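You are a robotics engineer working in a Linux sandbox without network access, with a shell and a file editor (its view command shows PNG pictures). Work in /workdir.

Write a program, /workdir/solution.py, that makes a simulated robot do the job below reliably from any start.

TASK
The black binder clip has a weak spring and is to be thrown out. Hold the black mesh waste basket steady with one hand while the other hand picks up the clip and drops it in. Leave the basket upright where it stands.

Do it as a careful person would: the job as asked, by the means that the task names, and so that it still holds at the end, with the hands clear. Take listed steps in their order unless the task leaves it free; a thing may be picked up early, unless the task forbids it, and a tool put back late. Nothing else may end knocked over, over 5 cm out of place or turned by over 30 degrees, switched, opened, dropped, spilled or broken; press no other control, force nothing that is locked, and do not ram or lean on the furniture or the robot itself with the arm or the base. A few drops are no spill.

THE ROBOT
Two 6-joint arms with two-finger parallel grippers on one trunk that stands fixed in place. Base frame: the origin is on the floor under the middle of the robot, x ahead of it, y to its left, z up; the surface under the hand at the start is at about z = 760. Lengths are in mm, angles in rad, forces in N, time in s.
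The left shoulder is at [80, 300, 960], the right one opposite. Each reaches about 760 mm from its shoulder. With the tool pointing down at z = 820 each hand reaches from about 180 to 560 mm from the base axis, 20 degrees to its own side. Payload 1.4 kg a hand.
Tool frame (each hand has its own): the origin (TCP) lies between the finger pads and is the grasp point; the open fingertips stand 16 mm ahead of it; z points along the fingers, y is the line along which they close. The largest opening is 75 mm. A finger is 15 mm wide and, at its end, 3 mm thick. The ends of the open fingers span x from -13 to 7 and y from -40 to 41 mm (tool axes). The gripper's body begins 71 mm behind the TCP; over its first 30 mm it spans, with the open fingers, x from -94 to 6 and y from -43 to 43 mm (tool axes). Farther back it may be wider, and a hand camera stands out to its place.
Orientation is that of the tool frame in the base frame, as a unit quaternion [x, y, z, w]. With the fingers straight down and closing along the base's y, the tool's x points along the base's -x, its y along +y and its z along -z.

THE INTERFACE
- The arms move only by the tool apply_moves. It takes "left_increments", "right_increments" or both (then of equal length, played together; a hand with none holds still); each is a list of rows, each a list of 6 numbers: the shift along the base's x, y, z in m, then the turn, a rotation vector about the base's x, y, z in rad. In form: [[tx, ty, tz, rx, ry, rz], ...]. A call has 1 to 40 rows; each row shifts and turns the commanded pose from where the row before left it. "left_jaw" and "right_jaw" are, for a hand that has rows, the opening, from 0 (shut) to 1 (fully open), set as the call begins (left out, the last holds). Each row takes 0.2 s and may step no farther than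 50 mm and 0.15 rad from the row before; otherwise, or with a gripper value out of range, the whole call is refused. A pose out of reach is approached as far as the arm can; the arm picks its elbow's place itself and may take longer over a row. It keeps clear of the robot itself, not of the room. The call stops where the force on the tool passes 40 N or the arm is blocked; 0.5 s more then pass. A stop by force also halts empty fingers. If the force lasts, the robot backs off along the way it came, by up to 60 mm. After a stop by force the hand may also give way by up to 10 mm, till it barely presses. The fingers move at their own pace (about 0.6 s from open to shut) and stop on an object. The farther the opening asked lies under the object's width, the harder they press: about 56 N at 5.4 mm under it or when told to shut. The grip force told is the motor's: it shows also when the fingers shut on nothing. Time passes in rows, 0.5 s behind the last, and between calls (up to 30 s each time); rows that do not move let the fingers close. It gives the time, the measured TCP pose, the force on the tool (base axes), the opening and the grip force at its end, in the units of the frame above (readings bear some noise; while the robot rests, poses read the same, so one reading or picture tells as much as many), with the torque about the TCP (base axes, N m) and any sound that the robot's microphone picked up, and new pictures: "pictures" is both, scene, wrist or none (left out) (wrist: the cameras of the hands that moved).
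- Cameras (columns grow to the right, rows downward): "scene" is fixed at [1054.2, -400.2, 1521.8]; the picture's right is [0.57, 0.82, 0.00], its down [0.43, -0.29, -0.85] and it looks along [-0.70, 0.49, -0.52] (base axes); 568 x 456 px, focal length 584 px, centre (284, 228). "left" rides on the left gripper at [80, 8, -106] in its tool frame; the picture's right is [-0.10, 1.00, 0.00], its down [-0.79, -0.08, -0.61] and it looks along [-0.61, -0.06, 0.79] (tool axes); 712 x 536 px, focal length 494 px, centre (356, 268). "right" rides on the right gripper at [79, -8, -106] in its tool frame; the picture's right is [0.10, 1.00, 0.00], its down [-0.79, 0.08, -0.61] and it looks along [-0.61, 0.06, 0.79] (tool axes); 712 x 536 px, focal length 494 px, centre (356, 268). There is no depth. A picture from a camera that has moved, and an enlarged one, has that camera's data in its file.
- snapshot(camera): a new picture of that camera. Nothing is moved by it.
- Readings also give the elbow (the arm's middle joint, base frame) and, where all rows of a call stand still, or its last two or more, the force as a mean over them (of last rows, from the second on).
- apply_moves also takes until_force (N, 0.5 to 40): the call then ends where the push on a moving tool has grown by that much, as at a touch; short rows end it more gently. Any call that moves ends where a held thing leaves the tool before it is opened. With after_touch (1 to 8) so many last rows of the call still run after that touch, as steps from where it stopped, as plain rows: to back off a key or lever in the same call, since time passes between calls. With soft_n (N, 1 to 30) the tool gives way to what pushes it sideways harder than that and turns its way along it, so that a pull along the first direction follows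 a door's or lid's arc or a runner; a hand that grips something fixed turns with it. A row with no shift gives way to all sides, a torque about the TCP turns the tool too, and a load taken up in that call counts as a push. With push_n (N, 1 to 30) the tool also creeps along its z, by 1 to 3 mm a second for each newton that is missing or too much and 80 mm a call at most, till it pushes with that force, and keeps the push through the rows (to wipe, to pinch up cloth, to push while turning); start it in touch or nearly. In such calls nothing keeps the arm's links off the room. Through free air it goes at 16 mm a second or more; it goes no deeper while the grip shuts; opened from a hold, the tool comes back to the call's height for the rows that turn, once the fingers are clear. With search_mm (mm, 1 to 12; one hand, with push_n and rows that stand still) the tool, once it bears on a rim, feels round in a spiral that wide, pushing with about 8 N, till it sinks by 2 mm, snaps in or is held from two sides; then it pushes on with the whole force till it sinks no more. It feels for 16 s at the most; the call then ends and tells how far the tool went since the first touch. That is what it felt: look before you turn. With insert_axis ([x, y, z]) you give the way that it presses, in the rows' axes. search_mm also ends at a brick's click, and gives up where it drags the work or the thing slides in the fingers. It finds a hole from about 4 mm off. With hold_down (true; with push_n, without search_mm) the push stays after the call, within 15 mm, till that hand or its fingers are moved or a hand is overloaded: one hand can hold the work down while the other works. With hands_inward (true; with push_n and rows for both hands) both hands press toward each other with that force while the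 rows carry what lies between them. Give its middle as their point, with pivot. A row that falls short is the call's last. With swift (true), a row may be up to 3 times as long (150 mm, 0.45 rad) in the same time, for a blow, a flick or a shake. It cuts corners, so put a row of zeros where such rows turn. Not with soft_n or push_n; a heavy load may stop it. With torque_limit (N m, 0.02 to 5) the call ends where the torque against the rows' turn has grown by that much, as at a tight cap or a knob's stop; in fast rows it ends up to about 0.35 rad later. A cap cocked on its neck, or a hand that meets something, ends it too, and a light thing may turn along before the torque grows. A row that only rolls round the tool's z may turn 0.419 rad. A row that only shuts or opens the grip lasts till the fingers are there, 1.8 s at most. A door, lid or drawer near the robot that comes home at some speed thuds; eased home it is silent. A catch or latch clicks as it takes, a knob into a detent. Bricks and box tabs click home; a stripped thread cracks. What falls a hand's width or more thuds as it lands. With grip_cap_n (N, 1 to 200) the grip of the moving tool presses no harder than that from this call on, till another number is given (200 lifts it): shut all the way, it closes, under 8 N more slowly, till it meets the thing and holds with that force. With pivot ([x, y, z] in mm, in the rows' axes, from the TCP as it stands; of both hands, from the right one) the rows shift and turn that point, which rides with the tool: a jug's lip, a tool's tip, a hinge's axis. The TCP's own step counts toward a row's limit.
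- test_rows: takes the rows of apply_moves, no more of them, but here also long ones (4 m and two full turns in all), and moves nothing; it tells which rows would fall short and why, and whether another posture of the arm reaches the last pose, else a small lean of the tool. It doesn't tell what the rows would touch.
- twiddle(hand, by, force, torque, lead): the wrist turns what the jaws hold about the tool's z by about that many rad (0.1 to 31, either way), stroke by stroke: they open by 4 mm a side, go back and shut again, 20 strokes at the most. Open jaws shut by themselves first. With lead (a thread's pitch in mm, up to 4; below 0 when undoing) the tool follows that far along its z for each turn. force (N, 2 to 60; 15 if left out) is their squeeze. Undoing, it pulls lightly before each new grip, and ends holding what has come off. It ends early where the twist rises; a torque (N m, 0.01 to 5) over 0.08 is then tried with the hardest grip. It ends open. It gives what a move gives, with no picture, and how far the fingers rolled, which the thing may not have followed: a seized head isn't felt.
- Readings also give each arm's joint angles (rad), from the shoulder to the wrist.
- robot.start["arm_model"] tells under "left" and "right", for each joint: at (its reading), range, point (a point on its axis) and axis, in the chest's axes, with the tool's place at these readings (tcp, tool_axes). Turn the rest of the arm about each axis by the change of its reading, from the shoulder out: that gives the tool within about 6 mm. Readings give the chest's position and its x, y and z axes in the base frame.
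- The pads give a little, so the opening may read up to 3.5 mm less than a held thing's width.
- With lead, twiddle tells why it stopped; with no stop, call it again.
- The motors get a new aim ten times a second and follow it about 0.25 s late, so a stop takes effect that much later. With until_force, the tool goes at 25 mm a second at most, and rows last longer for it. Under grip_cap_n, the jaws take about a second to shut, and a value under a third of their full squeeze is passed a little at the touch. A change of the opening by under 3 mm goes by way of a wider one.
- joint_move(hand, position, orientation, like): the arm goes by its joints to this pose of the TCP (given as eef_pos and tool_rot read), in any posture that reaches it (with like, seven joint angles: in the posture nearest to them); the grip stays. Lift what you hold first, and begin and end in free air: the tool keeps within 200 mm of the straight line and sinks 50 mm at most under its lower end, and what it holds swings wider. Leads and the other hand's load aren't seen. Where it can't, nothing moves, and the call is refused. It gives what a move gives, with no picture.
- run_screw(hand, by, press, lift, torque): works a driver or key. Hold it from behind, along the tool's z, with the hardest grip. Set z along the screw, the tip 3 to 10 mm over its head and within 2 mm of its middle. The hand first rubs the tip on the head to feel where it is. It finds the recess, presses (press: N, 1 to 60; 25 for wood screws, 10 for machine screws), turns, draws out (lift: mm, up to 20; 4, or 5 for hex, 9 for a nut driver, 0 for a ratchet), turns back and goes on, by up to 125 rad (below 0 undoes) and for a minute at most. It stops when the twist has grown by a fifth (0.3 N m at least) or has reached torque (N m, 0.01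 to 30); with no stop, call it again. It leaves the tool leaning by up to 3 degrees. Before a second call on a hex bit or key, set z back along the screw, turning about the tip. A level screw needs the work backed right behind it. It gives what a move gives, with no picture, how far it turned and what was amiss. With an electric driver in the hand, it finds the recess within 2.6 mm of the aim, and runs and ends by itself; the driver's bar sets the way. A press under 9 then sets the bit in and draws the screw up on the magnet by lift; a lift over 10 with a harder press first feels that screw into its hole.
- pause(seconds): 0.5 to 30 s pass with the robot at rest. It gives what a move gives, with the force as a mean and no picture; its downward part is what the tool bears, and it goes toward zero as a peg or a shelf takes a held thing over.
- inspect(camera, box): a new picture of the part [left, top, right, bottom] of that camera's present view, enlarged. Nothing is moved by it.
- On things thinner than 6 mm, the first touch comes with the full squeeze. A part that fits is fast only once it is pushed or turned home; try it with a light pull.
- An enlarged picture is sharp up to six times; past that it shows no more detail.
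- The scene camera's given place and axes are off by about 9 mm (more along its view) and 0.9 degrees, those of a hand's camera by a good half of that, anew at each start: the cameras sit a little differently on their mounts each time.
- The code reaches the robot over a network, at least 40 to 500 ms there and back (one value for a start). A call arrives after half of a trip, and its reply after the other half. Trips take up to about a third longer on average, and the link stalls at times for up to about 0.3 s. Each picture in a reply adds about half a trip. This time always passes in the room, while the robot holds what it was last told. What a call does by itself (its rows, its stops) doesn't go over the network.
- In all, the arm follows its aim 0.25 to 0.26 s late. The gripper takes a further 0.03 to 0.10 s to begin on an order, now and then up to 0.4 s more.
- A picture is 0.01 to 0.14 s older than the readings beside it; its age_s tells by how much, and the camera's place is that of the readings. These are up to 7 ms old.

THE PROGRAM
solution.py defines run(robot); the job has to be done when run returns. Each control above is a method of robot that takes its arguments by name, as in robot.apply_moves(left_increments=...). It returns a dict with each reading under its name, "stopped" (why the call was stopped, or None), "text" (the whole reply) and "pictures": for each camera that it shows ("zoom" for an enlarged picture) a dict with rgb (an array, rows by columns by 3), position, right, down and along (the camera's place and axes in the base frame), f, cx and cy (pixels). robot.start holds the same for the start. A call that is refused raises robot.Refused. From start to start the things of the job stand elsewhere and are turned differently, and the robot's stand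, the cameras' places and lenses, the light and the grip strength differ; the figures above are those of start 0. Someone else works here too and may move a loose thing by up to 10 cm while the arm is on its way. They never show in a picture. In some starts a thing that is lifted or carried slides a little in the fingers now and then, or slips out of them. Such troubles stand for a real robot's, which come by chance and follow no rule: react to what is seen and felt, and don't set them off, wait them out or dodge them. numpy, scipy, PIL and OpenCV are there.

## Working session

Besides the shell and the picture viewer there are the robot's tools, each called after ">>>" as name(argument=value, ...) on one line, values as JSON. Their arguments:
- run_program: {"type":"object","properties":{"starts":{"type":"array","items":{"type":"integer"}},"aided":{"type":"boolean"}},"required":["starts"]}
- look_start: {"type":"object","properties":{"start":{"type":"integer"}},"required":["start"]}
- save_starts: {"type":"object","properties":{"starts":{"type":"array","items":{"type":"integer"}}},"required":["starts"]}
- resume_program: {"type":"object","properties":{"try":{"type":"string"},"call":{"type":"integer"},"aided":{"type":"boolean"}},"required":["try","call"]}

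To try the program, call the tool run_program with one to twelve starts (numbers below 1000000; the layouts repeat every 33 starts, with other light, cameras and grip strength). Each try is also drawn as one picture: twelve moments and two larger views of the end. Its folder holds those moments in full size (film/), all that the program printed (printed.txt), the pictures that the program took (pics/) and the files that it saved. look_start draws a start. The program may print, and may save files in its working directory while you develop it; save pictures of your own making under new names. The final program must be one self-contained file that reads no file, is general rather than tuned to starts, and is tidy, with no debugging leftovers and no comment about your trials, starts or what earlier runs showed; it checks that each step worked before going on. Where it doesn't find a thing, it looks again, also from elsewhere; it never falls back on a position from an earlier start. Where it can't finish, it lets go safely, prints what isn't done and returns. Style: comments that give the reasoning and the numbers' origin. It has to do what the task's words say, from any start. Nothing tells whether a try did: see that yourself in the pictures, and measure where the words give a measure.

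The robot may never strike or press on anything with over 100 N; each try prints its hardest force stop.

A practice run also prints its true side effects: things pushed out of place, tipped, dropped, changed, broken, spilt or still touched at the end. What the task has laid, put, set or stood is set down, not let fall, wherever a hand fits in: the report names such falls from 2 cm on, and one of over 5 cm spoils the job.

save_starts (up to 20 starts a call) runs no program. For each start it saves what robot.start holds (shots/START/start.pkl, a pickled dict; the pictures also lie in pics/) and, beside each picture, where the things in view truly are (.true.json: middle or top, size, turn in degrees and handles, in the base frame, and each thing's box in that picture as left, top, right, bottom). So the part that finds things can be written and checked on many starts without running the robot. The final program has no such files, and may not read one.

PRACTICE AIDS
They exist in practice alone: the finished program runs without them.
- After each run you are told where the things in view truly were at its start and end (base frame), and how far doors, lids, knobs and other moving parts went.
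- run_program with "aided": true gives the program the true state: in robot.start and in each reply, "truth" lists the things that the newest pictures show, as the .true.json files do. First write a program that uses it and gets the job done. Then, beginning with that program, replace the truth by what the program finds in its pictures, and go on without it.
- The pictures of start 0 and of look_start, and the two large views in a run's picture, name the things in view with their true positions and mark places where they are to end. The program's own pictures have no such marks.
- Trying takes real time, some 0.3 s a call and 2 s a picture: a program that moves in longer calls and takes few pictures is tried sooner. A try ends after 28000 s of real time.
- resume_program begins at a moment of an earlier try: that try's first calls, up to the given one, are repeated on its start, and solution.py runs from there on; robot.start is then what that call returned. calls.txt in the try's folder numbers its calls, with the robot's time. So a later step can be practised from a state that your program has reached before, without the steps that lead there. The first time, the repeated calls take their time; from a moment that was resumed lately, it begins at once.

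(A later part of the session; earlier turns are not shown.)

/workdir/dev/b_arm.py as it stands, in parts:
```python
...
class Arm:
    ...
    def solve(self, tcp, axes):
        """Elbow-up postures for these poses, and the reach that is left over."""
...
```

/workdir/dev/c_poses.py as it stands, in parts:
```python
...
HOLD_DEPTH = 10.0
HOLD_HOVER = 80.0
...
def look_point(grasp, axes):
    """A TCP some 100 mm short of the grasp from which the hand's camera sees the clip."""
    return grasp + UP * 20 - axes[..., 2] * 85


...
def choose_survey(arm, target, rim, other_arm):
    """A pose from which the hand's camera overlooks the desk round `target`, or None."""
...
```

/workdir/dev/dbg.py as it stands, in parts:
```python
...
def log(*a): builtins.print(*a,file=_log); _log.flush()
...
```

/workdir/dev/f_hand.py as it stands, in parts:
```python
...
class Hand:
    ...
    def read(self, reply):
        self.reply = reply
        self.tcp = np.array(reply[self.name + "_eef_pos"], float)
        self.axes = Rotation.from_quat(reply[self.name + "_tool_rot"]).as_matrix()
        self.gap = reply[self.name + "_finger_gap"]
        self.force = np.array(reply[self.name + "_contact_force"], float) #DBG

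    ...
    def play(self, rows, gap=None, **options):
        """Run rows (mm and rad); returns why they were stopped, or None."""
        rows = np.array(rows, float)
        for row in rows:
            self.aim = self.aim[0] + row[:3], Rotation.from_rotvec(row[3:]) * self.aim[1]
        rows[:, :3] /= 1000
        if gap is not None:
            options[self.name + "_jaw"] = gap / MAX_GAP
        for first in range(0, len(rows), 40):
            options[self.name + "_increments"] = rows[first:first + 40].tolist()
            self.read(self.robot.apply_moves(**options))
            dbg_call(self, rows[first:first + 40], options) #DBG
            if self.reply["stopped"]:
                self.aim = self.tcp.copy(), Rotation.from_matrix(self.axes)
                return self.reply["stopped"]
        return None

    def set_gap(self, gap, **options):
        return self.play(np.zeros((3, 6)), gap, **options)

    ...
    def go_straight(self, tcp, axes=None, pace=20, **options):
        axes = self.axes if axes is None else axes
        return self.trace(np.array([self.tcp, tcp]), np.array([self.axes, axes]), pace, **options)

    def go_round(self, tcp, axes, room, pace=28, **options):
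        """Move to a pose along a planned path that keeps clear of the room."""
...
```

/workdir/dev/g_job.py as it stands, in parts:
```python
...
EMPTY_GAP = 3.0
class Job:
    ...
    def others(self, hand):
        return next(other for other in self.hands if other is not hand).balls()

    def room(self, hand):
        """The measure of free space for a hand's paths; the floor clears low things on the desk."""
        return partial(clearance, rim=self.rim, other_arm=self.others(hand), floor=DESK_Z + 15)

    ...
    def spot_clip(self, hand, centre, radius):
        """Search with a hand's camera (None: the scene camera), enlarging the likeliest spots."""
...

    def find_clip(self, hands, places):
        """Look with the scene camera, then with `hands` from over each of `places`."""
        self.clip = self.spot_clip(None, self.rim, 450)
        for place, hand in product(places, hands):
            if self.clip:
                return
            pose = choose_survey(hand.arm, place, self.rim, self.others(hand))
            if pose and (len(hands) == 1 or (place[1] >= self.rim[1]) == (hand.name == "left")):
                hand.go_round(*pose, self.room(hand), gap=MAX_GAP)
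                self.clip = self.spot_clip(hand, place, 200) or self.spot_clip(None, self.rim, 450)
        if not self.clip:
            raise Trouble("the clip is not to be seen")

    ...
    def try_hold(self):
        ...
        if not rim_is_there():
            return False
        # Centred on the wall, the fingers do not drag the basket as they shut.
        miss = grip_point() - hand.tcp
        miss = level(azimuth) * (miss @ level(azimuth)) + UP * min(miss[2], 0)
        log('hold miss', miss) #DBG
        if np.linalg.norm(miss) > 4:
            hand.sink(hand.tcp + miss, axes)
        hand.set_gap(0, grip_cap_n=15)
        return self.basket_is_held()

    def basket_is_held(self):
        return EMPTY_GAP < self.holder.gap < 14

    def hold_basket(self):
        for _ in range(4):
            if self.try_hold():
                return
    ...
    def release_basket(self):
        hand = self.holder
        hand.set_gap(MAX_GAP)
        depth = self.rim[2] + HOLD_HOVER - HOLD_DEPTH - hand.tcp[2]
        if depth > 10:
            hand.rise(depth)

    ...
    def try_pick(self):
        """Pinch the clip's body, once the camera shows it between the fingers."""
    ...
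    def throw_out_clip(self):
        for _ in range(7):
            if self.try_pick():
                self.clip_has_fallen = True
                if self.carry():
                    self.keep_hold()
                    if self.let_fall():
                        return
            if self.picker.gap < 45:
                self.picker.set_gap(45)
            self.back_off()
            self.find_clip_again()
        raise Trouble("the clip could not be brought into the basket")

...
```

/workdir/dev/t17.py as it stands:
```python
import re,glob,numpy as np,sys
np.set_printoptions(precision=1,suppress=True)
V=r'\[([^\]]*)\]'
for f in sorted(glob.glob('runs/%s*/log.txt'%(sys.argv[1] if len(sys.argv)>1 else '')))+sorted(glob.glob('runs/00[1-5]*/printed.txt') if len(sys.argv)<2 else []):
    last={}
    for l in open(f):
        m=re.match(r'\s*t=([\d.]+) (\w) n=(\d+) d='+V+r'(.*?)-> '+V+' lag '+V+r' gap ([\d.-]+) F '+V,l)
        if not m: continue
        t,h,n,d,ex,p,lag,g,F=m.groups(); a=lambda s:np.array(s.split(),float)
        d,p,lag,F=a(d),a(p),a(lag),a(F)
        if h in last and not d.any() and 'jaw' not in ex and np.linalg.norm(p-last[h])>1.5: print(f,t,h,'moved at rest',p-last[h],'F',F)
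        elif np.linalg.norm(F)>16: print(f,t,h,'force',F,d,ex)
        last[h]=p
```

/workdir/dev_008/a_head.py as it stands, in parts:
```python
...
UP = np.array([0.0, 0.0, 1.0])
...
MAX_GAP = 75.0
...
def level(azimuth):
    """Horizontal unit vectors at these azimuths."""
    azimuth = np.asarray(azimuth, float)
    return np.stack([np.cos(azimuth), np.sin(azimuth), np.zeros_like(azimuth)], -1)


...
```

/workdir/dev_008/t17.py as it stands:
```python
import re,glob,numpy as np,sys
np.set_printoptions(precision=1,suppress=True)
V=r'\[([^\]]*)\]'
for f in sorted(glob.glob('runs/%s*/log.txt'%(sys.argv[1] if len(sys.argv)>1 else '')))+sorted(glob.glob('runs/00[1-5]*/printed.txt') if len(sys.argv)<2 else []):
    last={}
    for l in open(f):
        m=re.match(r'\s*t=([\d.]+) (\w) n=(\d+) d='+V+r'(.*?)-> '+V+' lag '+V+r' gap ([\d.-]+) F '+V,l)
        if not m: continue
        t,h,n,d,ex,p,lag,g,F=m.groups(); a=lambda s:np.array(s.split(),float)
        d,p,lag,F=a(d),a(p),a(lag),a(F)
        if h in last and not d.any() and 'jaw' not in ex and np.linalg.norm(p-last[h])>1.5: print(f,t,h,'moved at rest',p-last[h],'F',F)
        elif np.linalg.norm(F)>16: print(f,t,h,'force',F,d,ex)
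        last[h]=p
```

```bash
cd /workdir && python3 - <<'E'
def sub(f,a,b):
    s=open(f).read(); assert s.count(a)==1,(f,a,s.count(a)); open(f,'w').write(s.replace(a,b))
sub('dev/c_poses.py','''    """A TCP some 100 mm short of the grasp from which the hand's camera sees the clip."""
    return grasp + UP * 20 - axes[..., 2] * 85
''','''    """A TCP short of the grasp, from which the hand's camera sees the clip.

    It then shows just over the fingertips, 60 mm from the picture's upper edge.
    """
    return grasp + axes @ [25, 0, -120]
''')
f='dev/f_hand.py'
sub(f,'''        for row in rows:
            self.aim = self.aim[0] + row[:3], Rotation.from_rotvec(row[3:]) * self.aim[1]
''','''        for row in rows:
            turn = Rotation.from_rotvec(row[3:]) * self.aim[1]
            # A straight elbow lets the hand sag, so the command stays 5 mm inside the reach.
            posture, spare = self.arm.solve(self.aim[0] + row[:3], turn.as_matrix())
            row[:3] -= level(posture[0]) * np.clip(5 - spare, 0, 15)
            if spare < 5: log('  guard', f'{spare:.1f}') #DBG
            self.aim = self.aim[0] + row[:3], turn
''')
f='dev/g_job.py'
sub(f,'''        hand.set_gap(0, grip_cap_n=15)
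        return self.basket_is_held()

    def basket_is_held(self):
        return EMPTY_GAP < self.holder.gap < 14
''','''        hand.set_gap(0, grip_cap_n=15)
        if self.basket_is_held():
            hand.go_straight(hand.tcp - UP * 9)       # 2 to 3 N on the soft arm keep the basket down
        return self.basket_is_held()

    def basket_is_held(self):
        """The band is 6.5 mm thick; fingers that meet it askew stay wider."""
        return EMPTY_GAP < self.holder.gap < 22
''')
sub(f,'''        for place, hand in product(places, hands):
            if self.clip:
                return
            pose = choose_survey(hand.arm, place, self.rim, self.others(hand))
            if pose and (len(hands) == 1 or (place[1] >= self.rim[1]) == (hand.name == "left")):
                hand.go_round(*pose, self.room(hand), gap=MAX_GAP)
                self.clip = self.spot_clip(hand, place, 200) or self.spot_clip(None, self.rim, 450)
''','''        for place, hand in product(places, hands):
            if self.clip:
                return
            if len(hands) == 1 or (place[1] >= self.rim[1]) == (hand.name == "left"):
                self.clip = self.survey(hand, place) or self.spot_clip(None, self.rim, 450)
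''')
sub(f,'''    def find_clip(self''','''    def survey(self, hand, place):
        """Search the desk round `place` from over it."""
        pose = choose_survey(hand.arm, place, self.rim, self.others(hand))
        if not pose:
            return None
        hand.go_round(*pose, self.room(hand), gap=MAX_GAP)
        return self.spot_clip(hand, place, 200)

    def find_clip(self''')
sub(f,'''        for _ in range(7):
            if self.try_pick():''','''        for attempt in range(8):
            if attempt and attempt % 2 == 0:          # what failed twice is seen from elsewhere first
                self.clip = self.survey(self.picker, self.clip.spot) or self.clip
            if self.try_pick():''')
sub(f,'''        depth = self.rim[2] + HOLD_HOVER - HOLD_DEPTH - hand.tcp[2]
''','''        depth = self.rim[2] + HOLD_HOVER - HOLD_DEPTH - hand.tcp[2]
''')
E
./b.sh; python3 dev/t19.py | awk '{print $1,$2,$(NF-7),$(NF-6),$(NF-5),$(NF-4),$(NF-3),$(NF-2),$(NF-1),$NF}' | sort -k10 -n -r | head -8
```

```text
26 20 room 72 height 11 spare 16 cost 10.8
26 0 room 80 height 9 spare 19 cost 6.8
25 20 room 38 height 9 spare 20 cost 6.4
0 20 room 78 height 41 spare 29 cost 5.7
25 0 room 39 height 25 spare 21 cost 4.8
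0 0 room 74 height 55 spare 27 cost 4.4
5 20 room 54 height 68 spare 26 cost 4.3
24 20 room 123 height 15 spare 21 cost 3.3awk: cmd. line:1: (FILENAME=- FNR=43) fatal: attempt to access field -6
```

>>> run_program(starts=[6,9,10,20,27,28], aided=true)

```text
start 6: the program ran to its end; ended at 81 s after 34 calls; force stops 0; side effects: none; picture: runs/012_start6/film.png
truly, at the start (base frame, mm): waste paper basket middle [581.0, -98.0, 908.0], turned -135.0 degrees; binder clip middle [659.0, 178.0, 771.0], turned -135.0 degrees; track nine pan knob middle [633.0, 417.0, 678.0], turned to 135.0 degrees (shut 0.0, open 270.0); track six pan knob middle [656.0, 393.0, 678.0], turned to 135.0 degrees (shut 0.0, open 270.0); top c piano key middle [568.0, 494.0, 645.0], turned to -0.0 degrees (shut 0.0, open 3.0); track three pan knob middle [679.0, 369.0, 678.0], turned to 135.0 degrees (shut 0.0, open 270.0); track eight pan knob middle [656.0, 438.0, 678.0], turned to 135.0 degrees (shut 0.0, open 270.0); track five pan knob middle [679.0, 415.0, 678.0], turned to 135.0 degrees (shut 0.0, open 270.0); high b piano key middle [577.0, 515.0, 645.0], turned to -0.0 degrees (shut 0.0, open 3.0); high a sharp piano key middle [611.0, 496.0, 652.0], turned to -0.0 degrees (shut 0.0, open 3.0); mouse mat middle [627.0, -29.0, 761.0], turned -137.0 degrees; track two pan knob middle [701.0, 391.0, 678.0], turned to 135.0 degrees (shut 0.0, open 270.0); track seven pan knob middle [678.0, 460.0, 678.0], turned to 135.0 degrees (shut 0.0, open 270.0); high a piano key middle [595.0, 532.0, 645.0], turned to -0.0 degrees (shut 0.0, open 3.0); high g sharp piano key middle [629.0, 514.0, 652.0], turned to -0.0 degrees (shut 0.0, open 3.0); computer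 mouse middle [689.0, 42.0, 784.0], turned -122.0 degrees
truly, at the end (base frame, mm): waste paper basket middle [582.0, -96.0, 908.0], turned -134.0 degrees; binder clip middle [624.0, -119.0, 775.0], turned -116.0 degrees; tempo dial middle [737.0, -439.0, 991.0], turned to 135.0 degrees (shut 0.0, open 270.0); drum click button middle [812.0, -322.0, 967.0], slid to -0.0 (shut 0.0, open 1.0); drum solo button middle [827.0, -335.0, 979.0], slid to -0.0 (shut 0.0, open 1.0); drum undo button middle [833.0, -299.0, 967.0], slid to -0.0 (shut 0.0, open 1.0); drum bass button middle [841.0, -348.0, 990.0], slid to -0.0 (shut 0.0, open 1.0); drum pad eight middle [780.0, -472.0, 1013.0], slid to -0.0 (shut 0.0, open 1.0); drum kit button middle [848.0, -312.0, 979.0], slid to -0.0 (shut 0.0, open 1.0); drum pad seven middle [808.0, -443.0, 1013.0], slid to -0.0 (shut 0.0, open 1.0); drum erase button middle [854.0, -276.0, 967.0], slid to -0.0 (shut 0.0, open 1.0); drum pad six middle [835.0, -413.0, 1013.0], slid to -0.0 (shut 0.0, open 1.0); drum drums button middle [862.0, -325.0, 990.0], slid to -0.0 (shut 0.0, open 1.0); drum hold button middle [869.0, -289.0, 979.0], slid to -0.0 (shut 0.0, open 1.0); drum pad five middle [862.0, -384.0, 1013.0], slid to -0.0 (shut 0.0, open 1.0); drum pad controller middle [866.0, -360.0, 992.0], turned -133.0 degrees
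truly, parts that move: track nine pan knob turns from 0 (shut) to 270 (open) degrees: 135 at the start, 135 to 135 on the way, 135 at the end; track six pan knob turns from 0 (shut) to 270 (open) degrees: 135 at the start, 135 to 135 on the way, 135 at the end; top c piano key turns from 0 (shut) to 3 (open) degrees: -0 at the start, -0 to -0 on the way, -0 at the end; track three pan knob turns from 0 (shut) to 270 (open) degrees: 135 at the start, 135 to 135 on the way, 135 at the end; track eight pan knob turns from 0 (shut) to 270 (open) degrees: 135 at the start, 135 to 135 on the way, 135 at the end; track five pan knob turns from 0 (shut) to 270 (open) degrees: 135 at the start, 135 to 135 on the way, 135 at the end; high b piano key turns from 0 (shut) to 3 (open) degrees: -0 at the start, -0 to -0 on the way, -0 at the end; high a sharp piano key turns from 0 (shut) to 3 (open) degrees: -0 at the start, -0 to -0 on the way, -0 at the end
The clip is in the basket.

start 9: the program ran to its end; ended at 92 s after 41 calls; force stops 0; side effects: none; picture: runs/012_start9/film.png
truly, at the start (base frame, mm): waste paper basket middle [416.0, -262.0, 908.0], turned -135.0 degrees; binder clip middle [451.0, -38.0, 771.0], turned -68.0 degrees; mouse mat middle [462.0, -194.0, 761.0], turned -137.0 degrees
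truly, at the end (base frame, mm): waste paper basket middle [417.0, -263.0, 908.0], turned -134.0 degrees; binder clip middle [392.0, -185.0, 792.0], turned -148.0 degrees; tempo dial middle [702.0, -474.0, 991.0], turned to 135.0 degrees (shut 0.0, open 270.0); drum pad eight middle [745.0, -507.0, 1013.0], slid to -0.0 (shut 0.0, open 1.0); mouse mat middle [462.0, -194.0, 761.0], turned -136.0 degrees; computer mouse middle [524.0, -123.0, 784.0], turned -122.0 degrees; drum pad seven middle [772.0, -478.0, 1013.0], slid to -0.0 (shut 0.0, open 1.0); drum pad sixteen middle [768.0, -529.0, 1032.0], slid to -0.0 (shut 0.0, open 1.0); drum click button middle [777.0, -357.0, 967.0], slid to -0.0 (shut 0.0, open 1.0); drum pad six middle [799.0, -449.0, 1013.0], slid to -0.0 (shut 0.0, open 1.0); drum solo button middle [791.0, -370.0, 979.0], slid to -0.0 (shut 0.0, open 1.0); drum pad fifteen middle [796.0, -500.0, 1032.0], slid to -0.0 (shut 0.0, open 1.0); foam wedge middle [767.0, -448.0, 963.0], turned -133.0 degrees; drum bass button middle [806.0, -383.0, 990.0], slid to -0.0 (shut 0.0, open 1.0); console power button middle [658.0, -371.0, 790.0], slid to -0.0 (shut 0.0, open 1.0); drum undo button middle [798.0, -334.0, 967.0], slid to -0.0 (shut 0.0, open 1.0)
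truly, parts that move: console power button slides from 0 (shut) to 1 (open) mm: -0 at the start, -0 to -0 on the way, -0 at the end; right mouse button slides from 0 (shut) to 1 (open) mm: -0 at the start, -0 to -0 on the way, -0 at the end; tempo dial turns from 0 (shut) to 270 (open) degrees: 135 at the start, 135 to 135 on the way, 135 at the end; drum pad eight slides from 0 (shut) to 1 (open) mm: -0 at the start, -0 to -0 on the way, -0 at the end; drum pad seven slides from 0 (shut) to 1 (open) mm: -0 at the start, -0 to -0 on the way, -0 at the end; drum pad sixteen slides from 0 (shut) to 1 (open) mm: -0 at the start, -0 to -0 on the way, -0 at the end; drum click button slides from 0 (shut) to 1 (open) mm: -0 at the start, -0 to -0 on the way, -0 at the end; drum solo button slides from 0 (shut) to 1 (open) mm: -0 at the start, -0 to -0 on the way, -0 at the end
The clip is in the basket.

start 10: the program ran to its end; ended at 73 s after 33 calls; force stops 0; side effects: none; picture: runs/012_start10/film.png
truly, at the start (base frame, mm): waste paper basket middle [437.0, -171.0, 908.0], turned -135.0 degrees; binder clip middle [471.0, 54.0, 771.0], turned -31.0 degrees; track three pan knob middle [644.0, 405.0, 678.0], turned to 135.0 degrees (shut 0.0, open 270.0); mouse mat middle [483.0, -103.0, 761.0], turned -137.0 degrees; top c piano key middle [533.0, 530.0, 645.0], turned to -0.0 degrees (shut 0.0, open 3.0); high a sharp piano key middle [575.0, 531.0, 652.0], turned to -0.0 degrees (shut 0.0, open 3.0); high b piano key middle [542.0, 551.0, 645.0], turned to -0.0 degrees (shut 0.0, open 3.0); computer mouse middle [544.0, -32.0, 784.0], turned -122.0 degrees; high a piano key middle [560.0, 567.0, 645.0], turned to -0.0 degrees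 (shut 0.0, open 3.0); high g sharp piano key middle [594.0, 549.0, 652.0], turned to -0.0 degrees (shut 0.0, open 3.0); high g piano key middle [577.0, 584.0, 645.0], turned to -0.0 degrees (shut 0.0, open 3.0); high f sharp piano key middle [613.0, 567.0, 652.0], turned to -0.0 degrees (shut 0.0, open 3.0); high f piano key middle [595.0, 602.0, 645.0], turned to -0.0 degrees (shut 0.0, open 3.0); high e piano key middle [609.0, 614.0, 645.0], turned to -0.0 degrees (shut 0.0, open 3.0); high d sharp piano key middle [642.0, 596.0, 652.0], turned to -0.0 degrees (shut 0.0, open 3.0)
truly, at the end (base frame, mm): waste paper basket middle [437.0, -170.0, 908.0], turned -133.0 degrees; binder clip middle [415.0, -116.0, 792.0], turned -140.0 degrees; tempo dial middle [702.0, -403.0, 991.0], turned to 135.0 degrees (shut 0.0, open 270.0); mouse mat middle [483.0, -103.0, 761.0], turned -136.0 degrees; computer mouse middle [544.0, -32.0, 784.0], turned -122.0 degrees; drum pad eight middle [745.0, -437.0, 1013.0], slid to -0.0 (shut 0.0, open 1.0); drum pad seven middle [772.0, -407.0, 1013.0], slid to -0.0 (shut 0.0, open 1.0); drum click button middle [777.0, -286.0, 967.0], slid to -0.0 (shut 0.0, open 1.0); drum pad sixteen middle [768.0, -458.0, 1032.0], slid to -0.0 (shut 0.0, open 1.0); drum solo button middle [791.0, -300.0, 979.0], slid to -0.0 (shut 0.0, open 1.0); drum pad six middle [799.0, -378.0, 1013.0], slid to -0.0 (shut 0.0, open 1.0); drum pad fifteen middle [796.0, -429.0, 1032.0], slid to -0.0 (shut 0.0, open 1.0); console power button middle [658.0, -301.0, 790.0], slid to -0.0 (shut 0.0, open 1.0); drum bass button middle [806.0, -313.0, 990.0], slid to -0.0 (shut 0.0, open 1.0); drum undo button middle [798.0, -264.0, 967.0], slid to -0.0 (shut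 0.0, open 1.0); foam wedge middle [767.0, -378.0, 963.0], turned -133.0 degrees
truly, parts that move: track three pan knob turns from 0 (shut) to 270 (open) degrees: 135 at the start, 135 to 135 on the way, 135 at the end; top c piano key turns from 0 (shut) to 3 (open) degrees: -0 at the start, -0 to -0 on the way, -0 at the end; high a sharp piano key turns from 0 (shut) to 3 (open) degrees: -0 at the start, -0 to -0 on the way, -0 at the end; high b piano key turns from 0 (shut) to 3 (open) degrees: -0 at the start, -0 to -0 on the way, -0 at the end; high a piano key turns from 0 (shut) to 3 (open) degrees: -0 at the start, -0 to -0 on the way, -0 at the end; high g sharp piano key turns from 0 (shut) to 3 (open) degrees: -0 at the start, -0 to -0 on the way, -0 at the end; high g piano key turns from 0 (shut) to 3 (open) degrees: -0 at the start, -0 to -0 on the way, -0 at the end; high f sharp piano key turns from 0 (shut) to 3 (open) degrees: -0 at the start, -0 to -0 on the way, -0 at the end
The clip is in the basket.

start 20: the program ran to its end; ended at 89 s after 43 calls; force stops 0; side effects: none; picture: runs/012_start20/film.png
truly, at the start (base frame, mm): waste paper basket middle [465.0, -214.0, 908.0], turned -135.0 degrees; binder clip middle [501.0, 8.0, 771.0], turned -47.0 degrees; console power button middle [658.0, -371.0, 790.0], slid to -0.0 (shut 0.0, open 1.0); track nine pan knob middle [598.0, 382.0, 678.0], turned to 135.0 degrees (shut 0.0, open 270.0); track six pan knob middle [621.0, 358.0, 678.0], turned to 135.0 degrees (shut 0.0, open 270.0); top c piano key middle [533.0, 459.0, 645.0], turned to -0.0 degrees (shut 0.0, open 3.0); mouse mat middle [511.0, -145.0, 761.0], turned -137.0 degrees; track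 eight pan knob middle [620.0, 403.0, 678.0], turned to 135.0 degrees (shut 0.0, open 270.0); track three pan knob middle [644.0, 334.0, 678.0], turned to 135.0 degrees (shut 0.0, open 270.0); track five pan knob middle [643.0, 379.0, 678.0], turned to 135.0 degrees (shut 0.0, open 270.0); high b piano key middle [542.0, 480.0, 645.0], turned to -0.0 degrees (shut 0.0, open 3.0); high a sharp piano key middle [575.0, 460.0, 652.0], turned to -0.0 degrees (shut 0.0, open 3.0); track two pan knob middle [666.0, 355.0, 678.0], turned to 135.0 degrees (shut 0.0, open 270.0); track seven pan knob middle [643.0, 424.0, 678.0], turned to 135.0 degrees (shut 0.0, open 270.0); high a piano key middle [560.0, 497.0, 645.0], turned to -0.0 degrees (shut 0.0, open 3.0); track four pan knob middle [666.0, 401.0, 678.0], turned to 135.0 degrees (shut 0.0, open 270.0)
truly, at the end (base frame, mm): waste paper basket middle [465.0, -212.0, 908.0], turned -136.0 degrees; binder clip middle [489.0, -203.0, 775.0], turned -137.0 degrees; tempo dial middle [702.0, -474.0, 991.0], turned to 135.0 degrees (shut 0.0, open 270.0); drum pad eight middle [745.0, -507.0, 1013.0], slid to -0.0 (shut 0.0, open 1.0); drum click button middle [777.0, -357.0, 967.0], slid to -0.0 (shut 0.0, open 1.0); drum pad seven middle [772.0, -478.0, 1013.0], slid to -0.0 (shut 0.0, open 1.0); drum solo button middle [791.0, -370.0, 979.0], slid to -0.0 (shut 0.0, open 1.0); drum pad sixteen middle [768.0, -529.0, 1032.0], slid to -0.0 (shut 0.0, open 1.0); drum pad six middle [799.0, -449.0, 1013.0], slid to -0.0 (shut 0.0, open 1.0); drum bass button middle [806.0, -383.0, 990.0], slid to -0.0 (shut 0.0, open 1.0); drum undo button middle [798.0, -334.0, 967.0], slid to -0.0 (shut 0.0, open 1.0); drum pad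 fifteen middle [796.0, -500.0, 1032.0], slid to -0.0 (shut 0.0, open 1.0); drum kit button middle [812.0, -347.0, 979.0], slid to -0.0 (shut 0.0, open 1.0); foam wedge middle [767.0, -448.0, 963.0], turned -133.0 degrees; drum pad five middle [826.0, -419.0, 1013.0], slid to -0.0 (shut 0.0, open 1.0); drum drums button middle [827.0, -361.0, 990.0], slid to -0.0 (shut 0.0, open 1.0)
truly, parts that move: console power button slides from 0 (shut) to 1 (open) mm: -0 at the start, -0 to -0 on the way, -0 at the end; track nine pan knob turns from 0 (shut) to 270 (open) degrees: 135 at the start, 135 to 135 on the way, 135 at the end; track six pan knob turns from 0 (shut) to 270 (open) degrees: 135 at the start, 135 to 135 on the way, 135 at the end; top c piano key turns from 0 (shut) to 3 (open) degrees: -0 at the start, -0 to -0 on the way, -0 at the end; track eight pan knob turns from 0 (shut) to 270 (open) degrees: 135 at the start, 135 to 135 on the way, 135 at the end; track three pan knob turns from 0 (shut) to 270 (open) degrees: 135 at the start, 135 to 135 on the way, 135 at the end; track five pan knob turns from 0 (shut) to 270 (open) degrees: 135 at the start, 135 to 135 on the way, 135 at the end; high b piano key turns from 0 (shut) to 3 (open) degrees: -0 at the start, -0 to -0 on the way, -0 at the end
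The clip is in the basket.

start 27: the program ran to its end; ended at 74 s after 30 calls; force stops 0; side effects: none; picture: runs/012_start27/film.png
truly, at the start (base frame, mm): waste paper basket middle [512.0, -96.0, 908.0], turned -135.0 degrees; binder clip middle [590.0, 173.0, 771.0], turned 161.0 degrees; console power button middle [623.0, -336.0, 790.0], slid to -0.0 (shut 0.0, open 1.0); track nine pan knob middle [563.0, 417.0, 678.0], turned to 135.0 degrees (shut 0.0, open 270.0); track six pan knob middle [586.0, 393.0, 678.0], turned to 135.0 degrees (shut 0.0, open 270.0); console eject button middle [683.0, -272.0, 790.0], slid to -0.0 (shut 0.0, open 1.0); track three pan knob middle [608.0, 369.0, 678.0], turned to 135.0 degrees (shut 0.0, open 270.0); track five pan knob middle [608.0, 415.0, 678.0], turned to 135.0 degrees (shut 0.0, open 270.0); tempo dial middle [667.0, -439.0, 991.0], turned to 135.0 degrees (shut 0.0, open 270.0); top c piano key middle [497.0, 494.0, 645.0], turned to -0.0 degrees (shut 0.0, open 3.0); track two pan knob middle [631.0, 391.0, 678.0], turned to 135.0 degrees (shut 0.0, open 270.0); high a sharp piano key middle [540.0, 496.0, 652.0], turned to -0.0 degrees (shut 0.0, open 3.0); mouse mat middle [558.0, -28.0, 761.0], turned -137.0 degrees; high b piano key middle [506.0, 515.0, 645.0], turned to -0.0 degrees (shut 0.0, open 3.0); keyboard right key middle [722.0, 290.0, 778.0], slid to -0.0 (shut 0.0, open 3.0); track one pan knob middle [653.0, 412.0, 678.0], turned to 135.0 degrees (shut 0.0, open 270.0)
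truly, at the end (base frame, mm): waste paper basket middle [512.0, -96.0, 908.0], turned -135.0 degrees; binder clip middle [463.0, -81.0, 792.0], turned -167.0 degrees; tempo dial middle [667.0, -439.0, 991.0], turned to 135.0 degrees (shut 0.0, open 270.0); drum click button middle [742.0, -322.0, 967.0], slid to -0.0 (shut 0.0, open 1.0); drum solo button middle [756.0, -335.0, 979.0], slid to -0.0 (shut 0.0, open 1.0); drum undo button middle [763.0, -299.0, 967.0], slid to -0.0 (shut 0.0, open 1.0); drum kit button middle [777.0, -312.0, 979.0], slid to -0.0 (shut 0.0, open 1.0); drum bass button middle [770.0, -348.0, 990.0], slid to -0.0 (shut 0.0, open 1.0); drum erase button middle [784.0, -276.0, 967.0], slid to -0.0 (shut 0.0, open 1.0); drum drums button middle [791.0, -325.0, 990.0], slid to -0.0 (shut 0.0, open 1.0); drum hold button middle [798.0, -289.0, 979.0], slid to -0.0 (shut 0.0, open 1.0); drum pad seven middle [737.0, -443.0, 1013.0], slid to -0.0 (shut 0.0, open 1.0); drum pad six middle [764.0, -413.0, 1013.0], slid to -0.0 (shut 0.0, open 1.0); drum pad eight middle [710.0, -472.0, 1013.0], slid to -0.0 (shut 0.0, open 1.0); drum stop button middle [805.0, -253.0, 967.0], slid to -0.0 (shut 0.0, open 1.0); drum shift button middle [812.0, -303.0, 990.0], slid to -0.0 (shut 0.0, open 1.0)
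truly, parts that move: console power button slides from 0 (shut) to 1 (open) mm: -0 at the start, -0 to -0 on the way, -0 at the end; track nine pan knob turns from 0 (shut) to 270 (open) degrees: 135 at the start, 135 to 135 on the way, 135 at the end; track six pan knob turns from 0 (shut) to 270 (open) degrees: 135 at the start, 135 to 135 on the way, 135 at the end; console eject button slides from 0 (shut) to 1 (open) mm: -0 at the start, -0 to -0 on the way, -0 at the end; track three pan knob turns from 0 (shut) to 270 (open) degrees: 135 at the start, 135 to 135 on the way, 135 at the end; track five pan knob turns from 0 (shut) to 270 (open) degrees: 135 at the start, 135 to 135 on the way, 135 at the end; tempo dial turns from 0 (shut) to 270 (open) degrees: 135 at the start, 135 to 135 on the way, 135 at the end; top c piano key turns from 0 (shut) to 3 (open) degrees: -0 at the start, -0 to -0 on the way, -0 at the end
The clip is in the basket.

start 28: the program ran to its end; ended at 73 s after 31 calls; force stops 0; side effects: none; picture: runs/012_start28/film.png
truly, at the start (base frame, mm): waste paper basket middle [501.0, -232.0, 908.0], turned -135.0 degrees; binder clip middle [531.0, 8.0, 771.0], turned 130.0 degrees; track nine pan knob middle [563.0, 346.0, 678.0], turned to 135.0 degrees (shut 0.0, open 270.0); track six pan knob middle [586.0, 322.0, 678.0], turned to 135.0 degrees (shut 0.0, open 270.0); top c piano key middle [497.0, 424.0, 645.0], turned to -0.0 degrees (shut 0.0, open 3.0); track eight pan knob middle [585.0, 368.0, 678.0], turned to 135.0 degrees (shut 0.0, open 270.0); track three pan knob middle [608.0, 299.0, 678.0], turned to 135.0 degrees (shut 0.0, open 270.0); track five pan knob middle [608.0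, 344.0, 678.0], turned to 135.0 degrees (shut 0.0, open 270.0); high b piano key middle [506.0, 445.0, 645.0], turned to -0.0 degrees (shut 0.0, open 3.0); high a sharp piano key middle [540.0, 425.0, 652.0], turned to -0.0 degrees (shut 0.0, open 3.0); track seven pan knob middle [607.0, 389.0, 678.0], turned to 135.0 degrees (shut 0.0, open 270.0); track two pan knob middle [631.0, 320.0, 678.0], turned to 135.0 degrees (shut 0.0, open 270.0); high a piano key middle [524.0, 461.0, 645.0], turned to -0.0 degrees (shut 0.0, open 3.0); high g sharp piano key middle [559.0, 443.0, 652.0], turned to -0.0 degrees (shut 0.0, open 3.0); track four pan knob middle [630.0, 365.0, 678.0], turned to 135.0 degrees (shut 0.0, open 270.0); track one pan knob middle [653.0, 342.0, 678.0], turned to 135.0 degrees (shut 0.0, open 270.0)
truly, at the end (base frame, mm): waste paper basket middle [503.0, -235.0, 908.0], turned -137.0 degrees; binder clip middle [501.0, -225.0, 792.0], turned 41.0 degrees; tempo dial middle [667.0, -510.0, 991.0], turned to 135.0 degrees (shut 0.0, open 270.0); drum pad eight middle [710.0, -543.0, 1013.0], slid to -0.0 (shut 0.0, open 1.0); drum pad seven middle [737.0, -513.0, 1013.0], slid to -0.0 (shut 0.0, open 1.0); drum pad sixteen middle [733.0, -564.0, 1032.0], slid to -0.0 (shut 0.0, open 1.0); drum click button middle [742.0, -392.0, 967.0], slid to -0.0 (shut 0.0, open 1.0); drum pad six middle [764.0, -484.0, 1013.0], slid to -0.0 (shut 0.0, open 1.0); drum solo button middle [756.0, -406.0, 979.0], slid to -0.0 (shut 0.0, open 1.0); drum pad fifteen middle [760.0, -535.0, 1032.0], slid to -0.0 (shut 0.0, open 1.0); mouse mat middle [547.0, -163.0, 761.0], turned -136.0 degrees; drum bass button middle [770.0, -419.0, 990.0], slid to -0.0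 (shut 0.0, open 1.0); foam wedge middle [731.0, -484.0, 963.0], turned -133.0 degrees; drum undo button middle [763.0, -370.0, 967.0], slid to -0.0 (shut 0.0, open 1.0); right mouse button middle [631.0, -126.0, 788.0], slid to -0.0 (shut 0.0, open 1.0); computer mouse middle [608.0, -93.0, 784.0], turned -122.0 degrees
truly, parts that move: track nine pan knob turns from 0 (shut) to 270 (open) degrees: 135 at the start, 135 to 135 on the way, 135 at the end; track six pan knob turns from 0 (shut) to 270 (open) degrees: 135 at the start, 135 to 135 on the way, 135 at the end; top c piano key turns from 0 (shut) to 3 (open) degrees: -0 at the start, -0 to -0 on the way, -0 at the end; track eight pan knob turns from 0 (shut) to 270 (open) degrees: 135 at the start, 135 to 135 on the way, 135 at the end; track three pan knob turns from 0 (shut) to 270 (open) degrees: 135 at the start, 135 to 135 on the way, 135 at the end; track five pan knob turns from 0 (shut) to 270 (open) degrees: 135 at the start, 135 to 135 on the way, 135 at the end; high b piano key turns from 0 (shut) to 3 (open) degrees: -0 at the start, -0 to -0 on the way, -0 at the end; high a sharp piano key turns from 0 (shut) to 3 (open) degrees: -0 at the start, -0 to -0 on the way, -0 at the end
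The clip is in the basket.
```

```bash
cd /workdir && cat > sm.sh <<'E'
#!/bin/bash
# one compact block per run
for d in /workdir/runs/$1*; do echo "== $(basename $d)"; grep -h 'TRUE binder\|follow\|grasp miss\|spot\|guard\|hold miss\|drop' $d/log.txt | sed 's/rest 0//; s/TRUE binder clip/TRUE/' | cut -c1-90 | paste -sd'|' | sed 's/  */ /g'; grep -h '^  t=' $d/log.txt | grep -i 'reach\|heard\|stop\|force\|left the\|block' | sed 's/lag.*F \[[^]]*\]//' | cut -c1-220; done
E
chmod +x sm.sh; ./sm.sh 012; for d in runs/012_*; do echo $(grep 'TRUE waste' $d/log.txt | sed 's/.*basket//' | sed -n '1p;2p;$p'); done; python3 dev/t17.py 012
```

```text
== 012_start10
 TRUE [471.0, 54.0, 771.0] -31.0 0|spot None 0.73 #0 [464.3 39.5 763.2] yaw 327 q 0.61|spot None 0.58 #1 [388.2 -81. 762.9] yaw 206 q 0.39|spot None 0.55 #2 [ 335.7 -410.4 764.6] yaw 89 q 0.35|hold miss [-0.1 -1.3 -4.5]|follow [ 2.1 -3.2 0.3] #6 [466.5 36.3 763.6] yaw 328 q 0.70|follow [-3.2 -1.1 -1.1] #7 [463.3 35.2 762.5] yaw 327 q 0.68|follow [-1. 1.5 -6.7] #8 [462.3 36.7 755.8] yaw 327 q 0.59|grasp miss across -1.9 along 2.0 height 5.2|drop [-20. 40. 20.] room 41 cost 2.0
  t=64.9 l n=4 d=[0. 0. 0.] jaw=1.0 -> [ 420.  -129.9 1063.6]   ['heard: thud']
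== 012_start20
 TRUE [501.0, 8.0, 771.0] -47.0 0|spot None 0.81 #0 [504. 9.8 767.6] yaw 313 q 0.80|hold miss [-0.2 -1.8 -2.6]|follow [-17.6 -12.9 -3.7] #4 [486.3 -3.1 763.8] yaw 313 q 0.79| TRUE [477.0, -10.0, 771.0] -48.0 0|follow [-21. -17.1 -1.6] #5 [465.3 -20.2 762.2] yaw 313 q 0.68|follow [-2.1 -2.8 0.8] #6 [463.2 -23. 763. ] yaw 313 q 0.83|grasp miss across -2.1 along -8.0 height 1.4|follow [-0.3 0.6 1.6] #7 [462.9 -22.4 764.6] yaw 312 q 0.79|follow [ 0.6 -0.2 -0.9] #8 [463.4 -22.5 763.7] yaw 313 q 0.80|grasp miss across -3.1 along 0.2 height 0.8|drop [-20. 40. 20.] room 34 cost 2.9
  t=80.2 l n=4 d=[0. 0. 0.] jaw=1.0 -> [ 463.3 -174.1 1069.9]   ['heard: thud']
== 012_start27
 TRUE [590.0, 173.0, 771.0] 161.0 0|spot None 0.61 #0 [601.8 203.2 762.7] yaw 161 q 0.72|hold miss [ 0. -0.3 0. ]| TRUE [590.0, 172.0, 771.0] 161.0 0|follow [ -7.1 -20.5 0.7] #4 [594.7 182.7 763.4] yaw 159 q 0.69| TRUE [586.0, 143.0, 771.0] 160.0 0|follow [ -2. -25.9 0.7] #5 [592.7 156.8 764.2] yaw 158 q 0.68|follow [ 0.3 -2.9 -0.8] #6 [593. 153.9 763.4] yaw 158 q 0.85|grasp miss across -2.0 along 5.7 height 1.1|drop [-40. 20. 20.] room 39 cost 2.1
  t=65.2 l n=4 d=[0. 0. 0.] jaw=1.0 -> [ 464.3  -71.1 1081.9]   ['heard: thud']
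== 012_start28
 TRUE [531.0, 8.0, 771.0] 130.0 0|spot None 0.82 #0 [546.9 4.5 765. ] yaw 131 q 0.86|hold miss [0.6 2.2 0. ]|follow [-7. 13.3 -5.9] #4 [539.9 17.8 759.1] yaw 131 q 0.76|follow [3.5 1.1 2.6] #5 [543.4 18.9 761.6] yaw 132 q 0.82|follow [ 1.8 0.6 -0.4] #6 [545.3 19.5 761.2] yaw 132 q 0.80|grasp miss across -0.1 along 1.3 height -1.7|drop [-40. 40. 40.] room 41 cost 3.9
  t=64.1 l n=4 d=[0. 0. 0.] jaw=1.0 -> [ 479.5 -190.  1097.8]   ['heard: thud']
== 012_start6
 TRUE [659.0, 178.0, 771.0] -135.0 1|spot None 0.76 #0 [667.2 168.6 764.5] yaw 225 q 0.78|hold miss [-0.1 -0.5 0. ]|follow [-19.3 19.7 -11.1] #4 [647.9 188.3 753.4] yaw 223 q 0.75|follow [1.4 0.3 3.3] #5 [649.3 188.6 756.6] yaw 221 q 0.70|follow [ 2.3 -2.5 -3.3] #6 [651.6 186.1 753.4] yaw 227 q 0.63|grasp miss across -0.8 along 2.8 height 5.0|drop [-40. 20. 20.] room 35 cost 2.8
  t=71.0 l n=4 d=[0. 0. 0.] jaw=1.0 -> [ 532.9  -69.2 1084.5]   ['heard: thud']
== 012_start9
 TRUE [451.0, -38.0, 771.0] -68.0 0|spot None 0.79 #0 [448.8 -53.4 766.1] yaw 293 q 0.71|hold miss [-0.4 -2.5 -4.7]|follow [-17.6 3.6 -1.6] #4 [431.1 -49.8 764.5] yaw 289 q 0.77| TRUE [391.0, -105.0, 771.0] -76.0 0|follow [-10.7 6.1 1. ] #5 [420.4 -43.7 765.5] yaw 313 q 0.12|spot None 0.78 #6 [ 385.4 -117.6 760.8] yaw 284 q 0.77|follow [-11.8 3.3 6.5] #7 [ 373.5 -114.4 767.3] yaw 283 q 0.79|follow [ 0.7 0.8 -0.2] #8 [ 374.2 -113.6 767.1] yaw 282 q 0.68|follow [1.1 1.5 1.7] #9 [ 375.3 -112.1 768.8] yaw 282 q 0.61|grasp miss across 0.1 along 2.5 height 0.0|drop [-40. 40. 20.] room 40 cost 3.3
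  t=83.8 l n=4 d=[0. 0. 0.] jaw=1.0 -> [ 386.2 -218.5 1067.6]   ['heard: thud']
[437.0, -171.0, 908.0] -135.0 0 [437.0, -170.0, 908.0] -133.0 0 [437.0, -170.0, 908.0] -133.0 0
[465.0, -214.0, 908.0] -135.0 0 [465.0, -213.0, 908.0] -136.0 0 [465.0, -212.0, 908.0] -136.0 0
[512.0, -96.0, 908.0] -135.0 0 [512.0, -96.0, 908.0] -135.0 0
[501.0, -232.0, 908.0] -135.0 0 [503.0, -235.0, 908.0] -137.0 0 [503.0, -235.0, 908.0] -137.0 0
[581.0, -98.0, 908.0] -135.0 0 [582.0, -96.0, 908.0] -134.0 0 [582.0, -96.0, 908.0] -134.0 0
[416.0, -262.0, 908.0] -135.0 0 [417.0, -263.0, 908.0] -134.0 0 [417.0, -263.0, 908.0] -134.0 0
```

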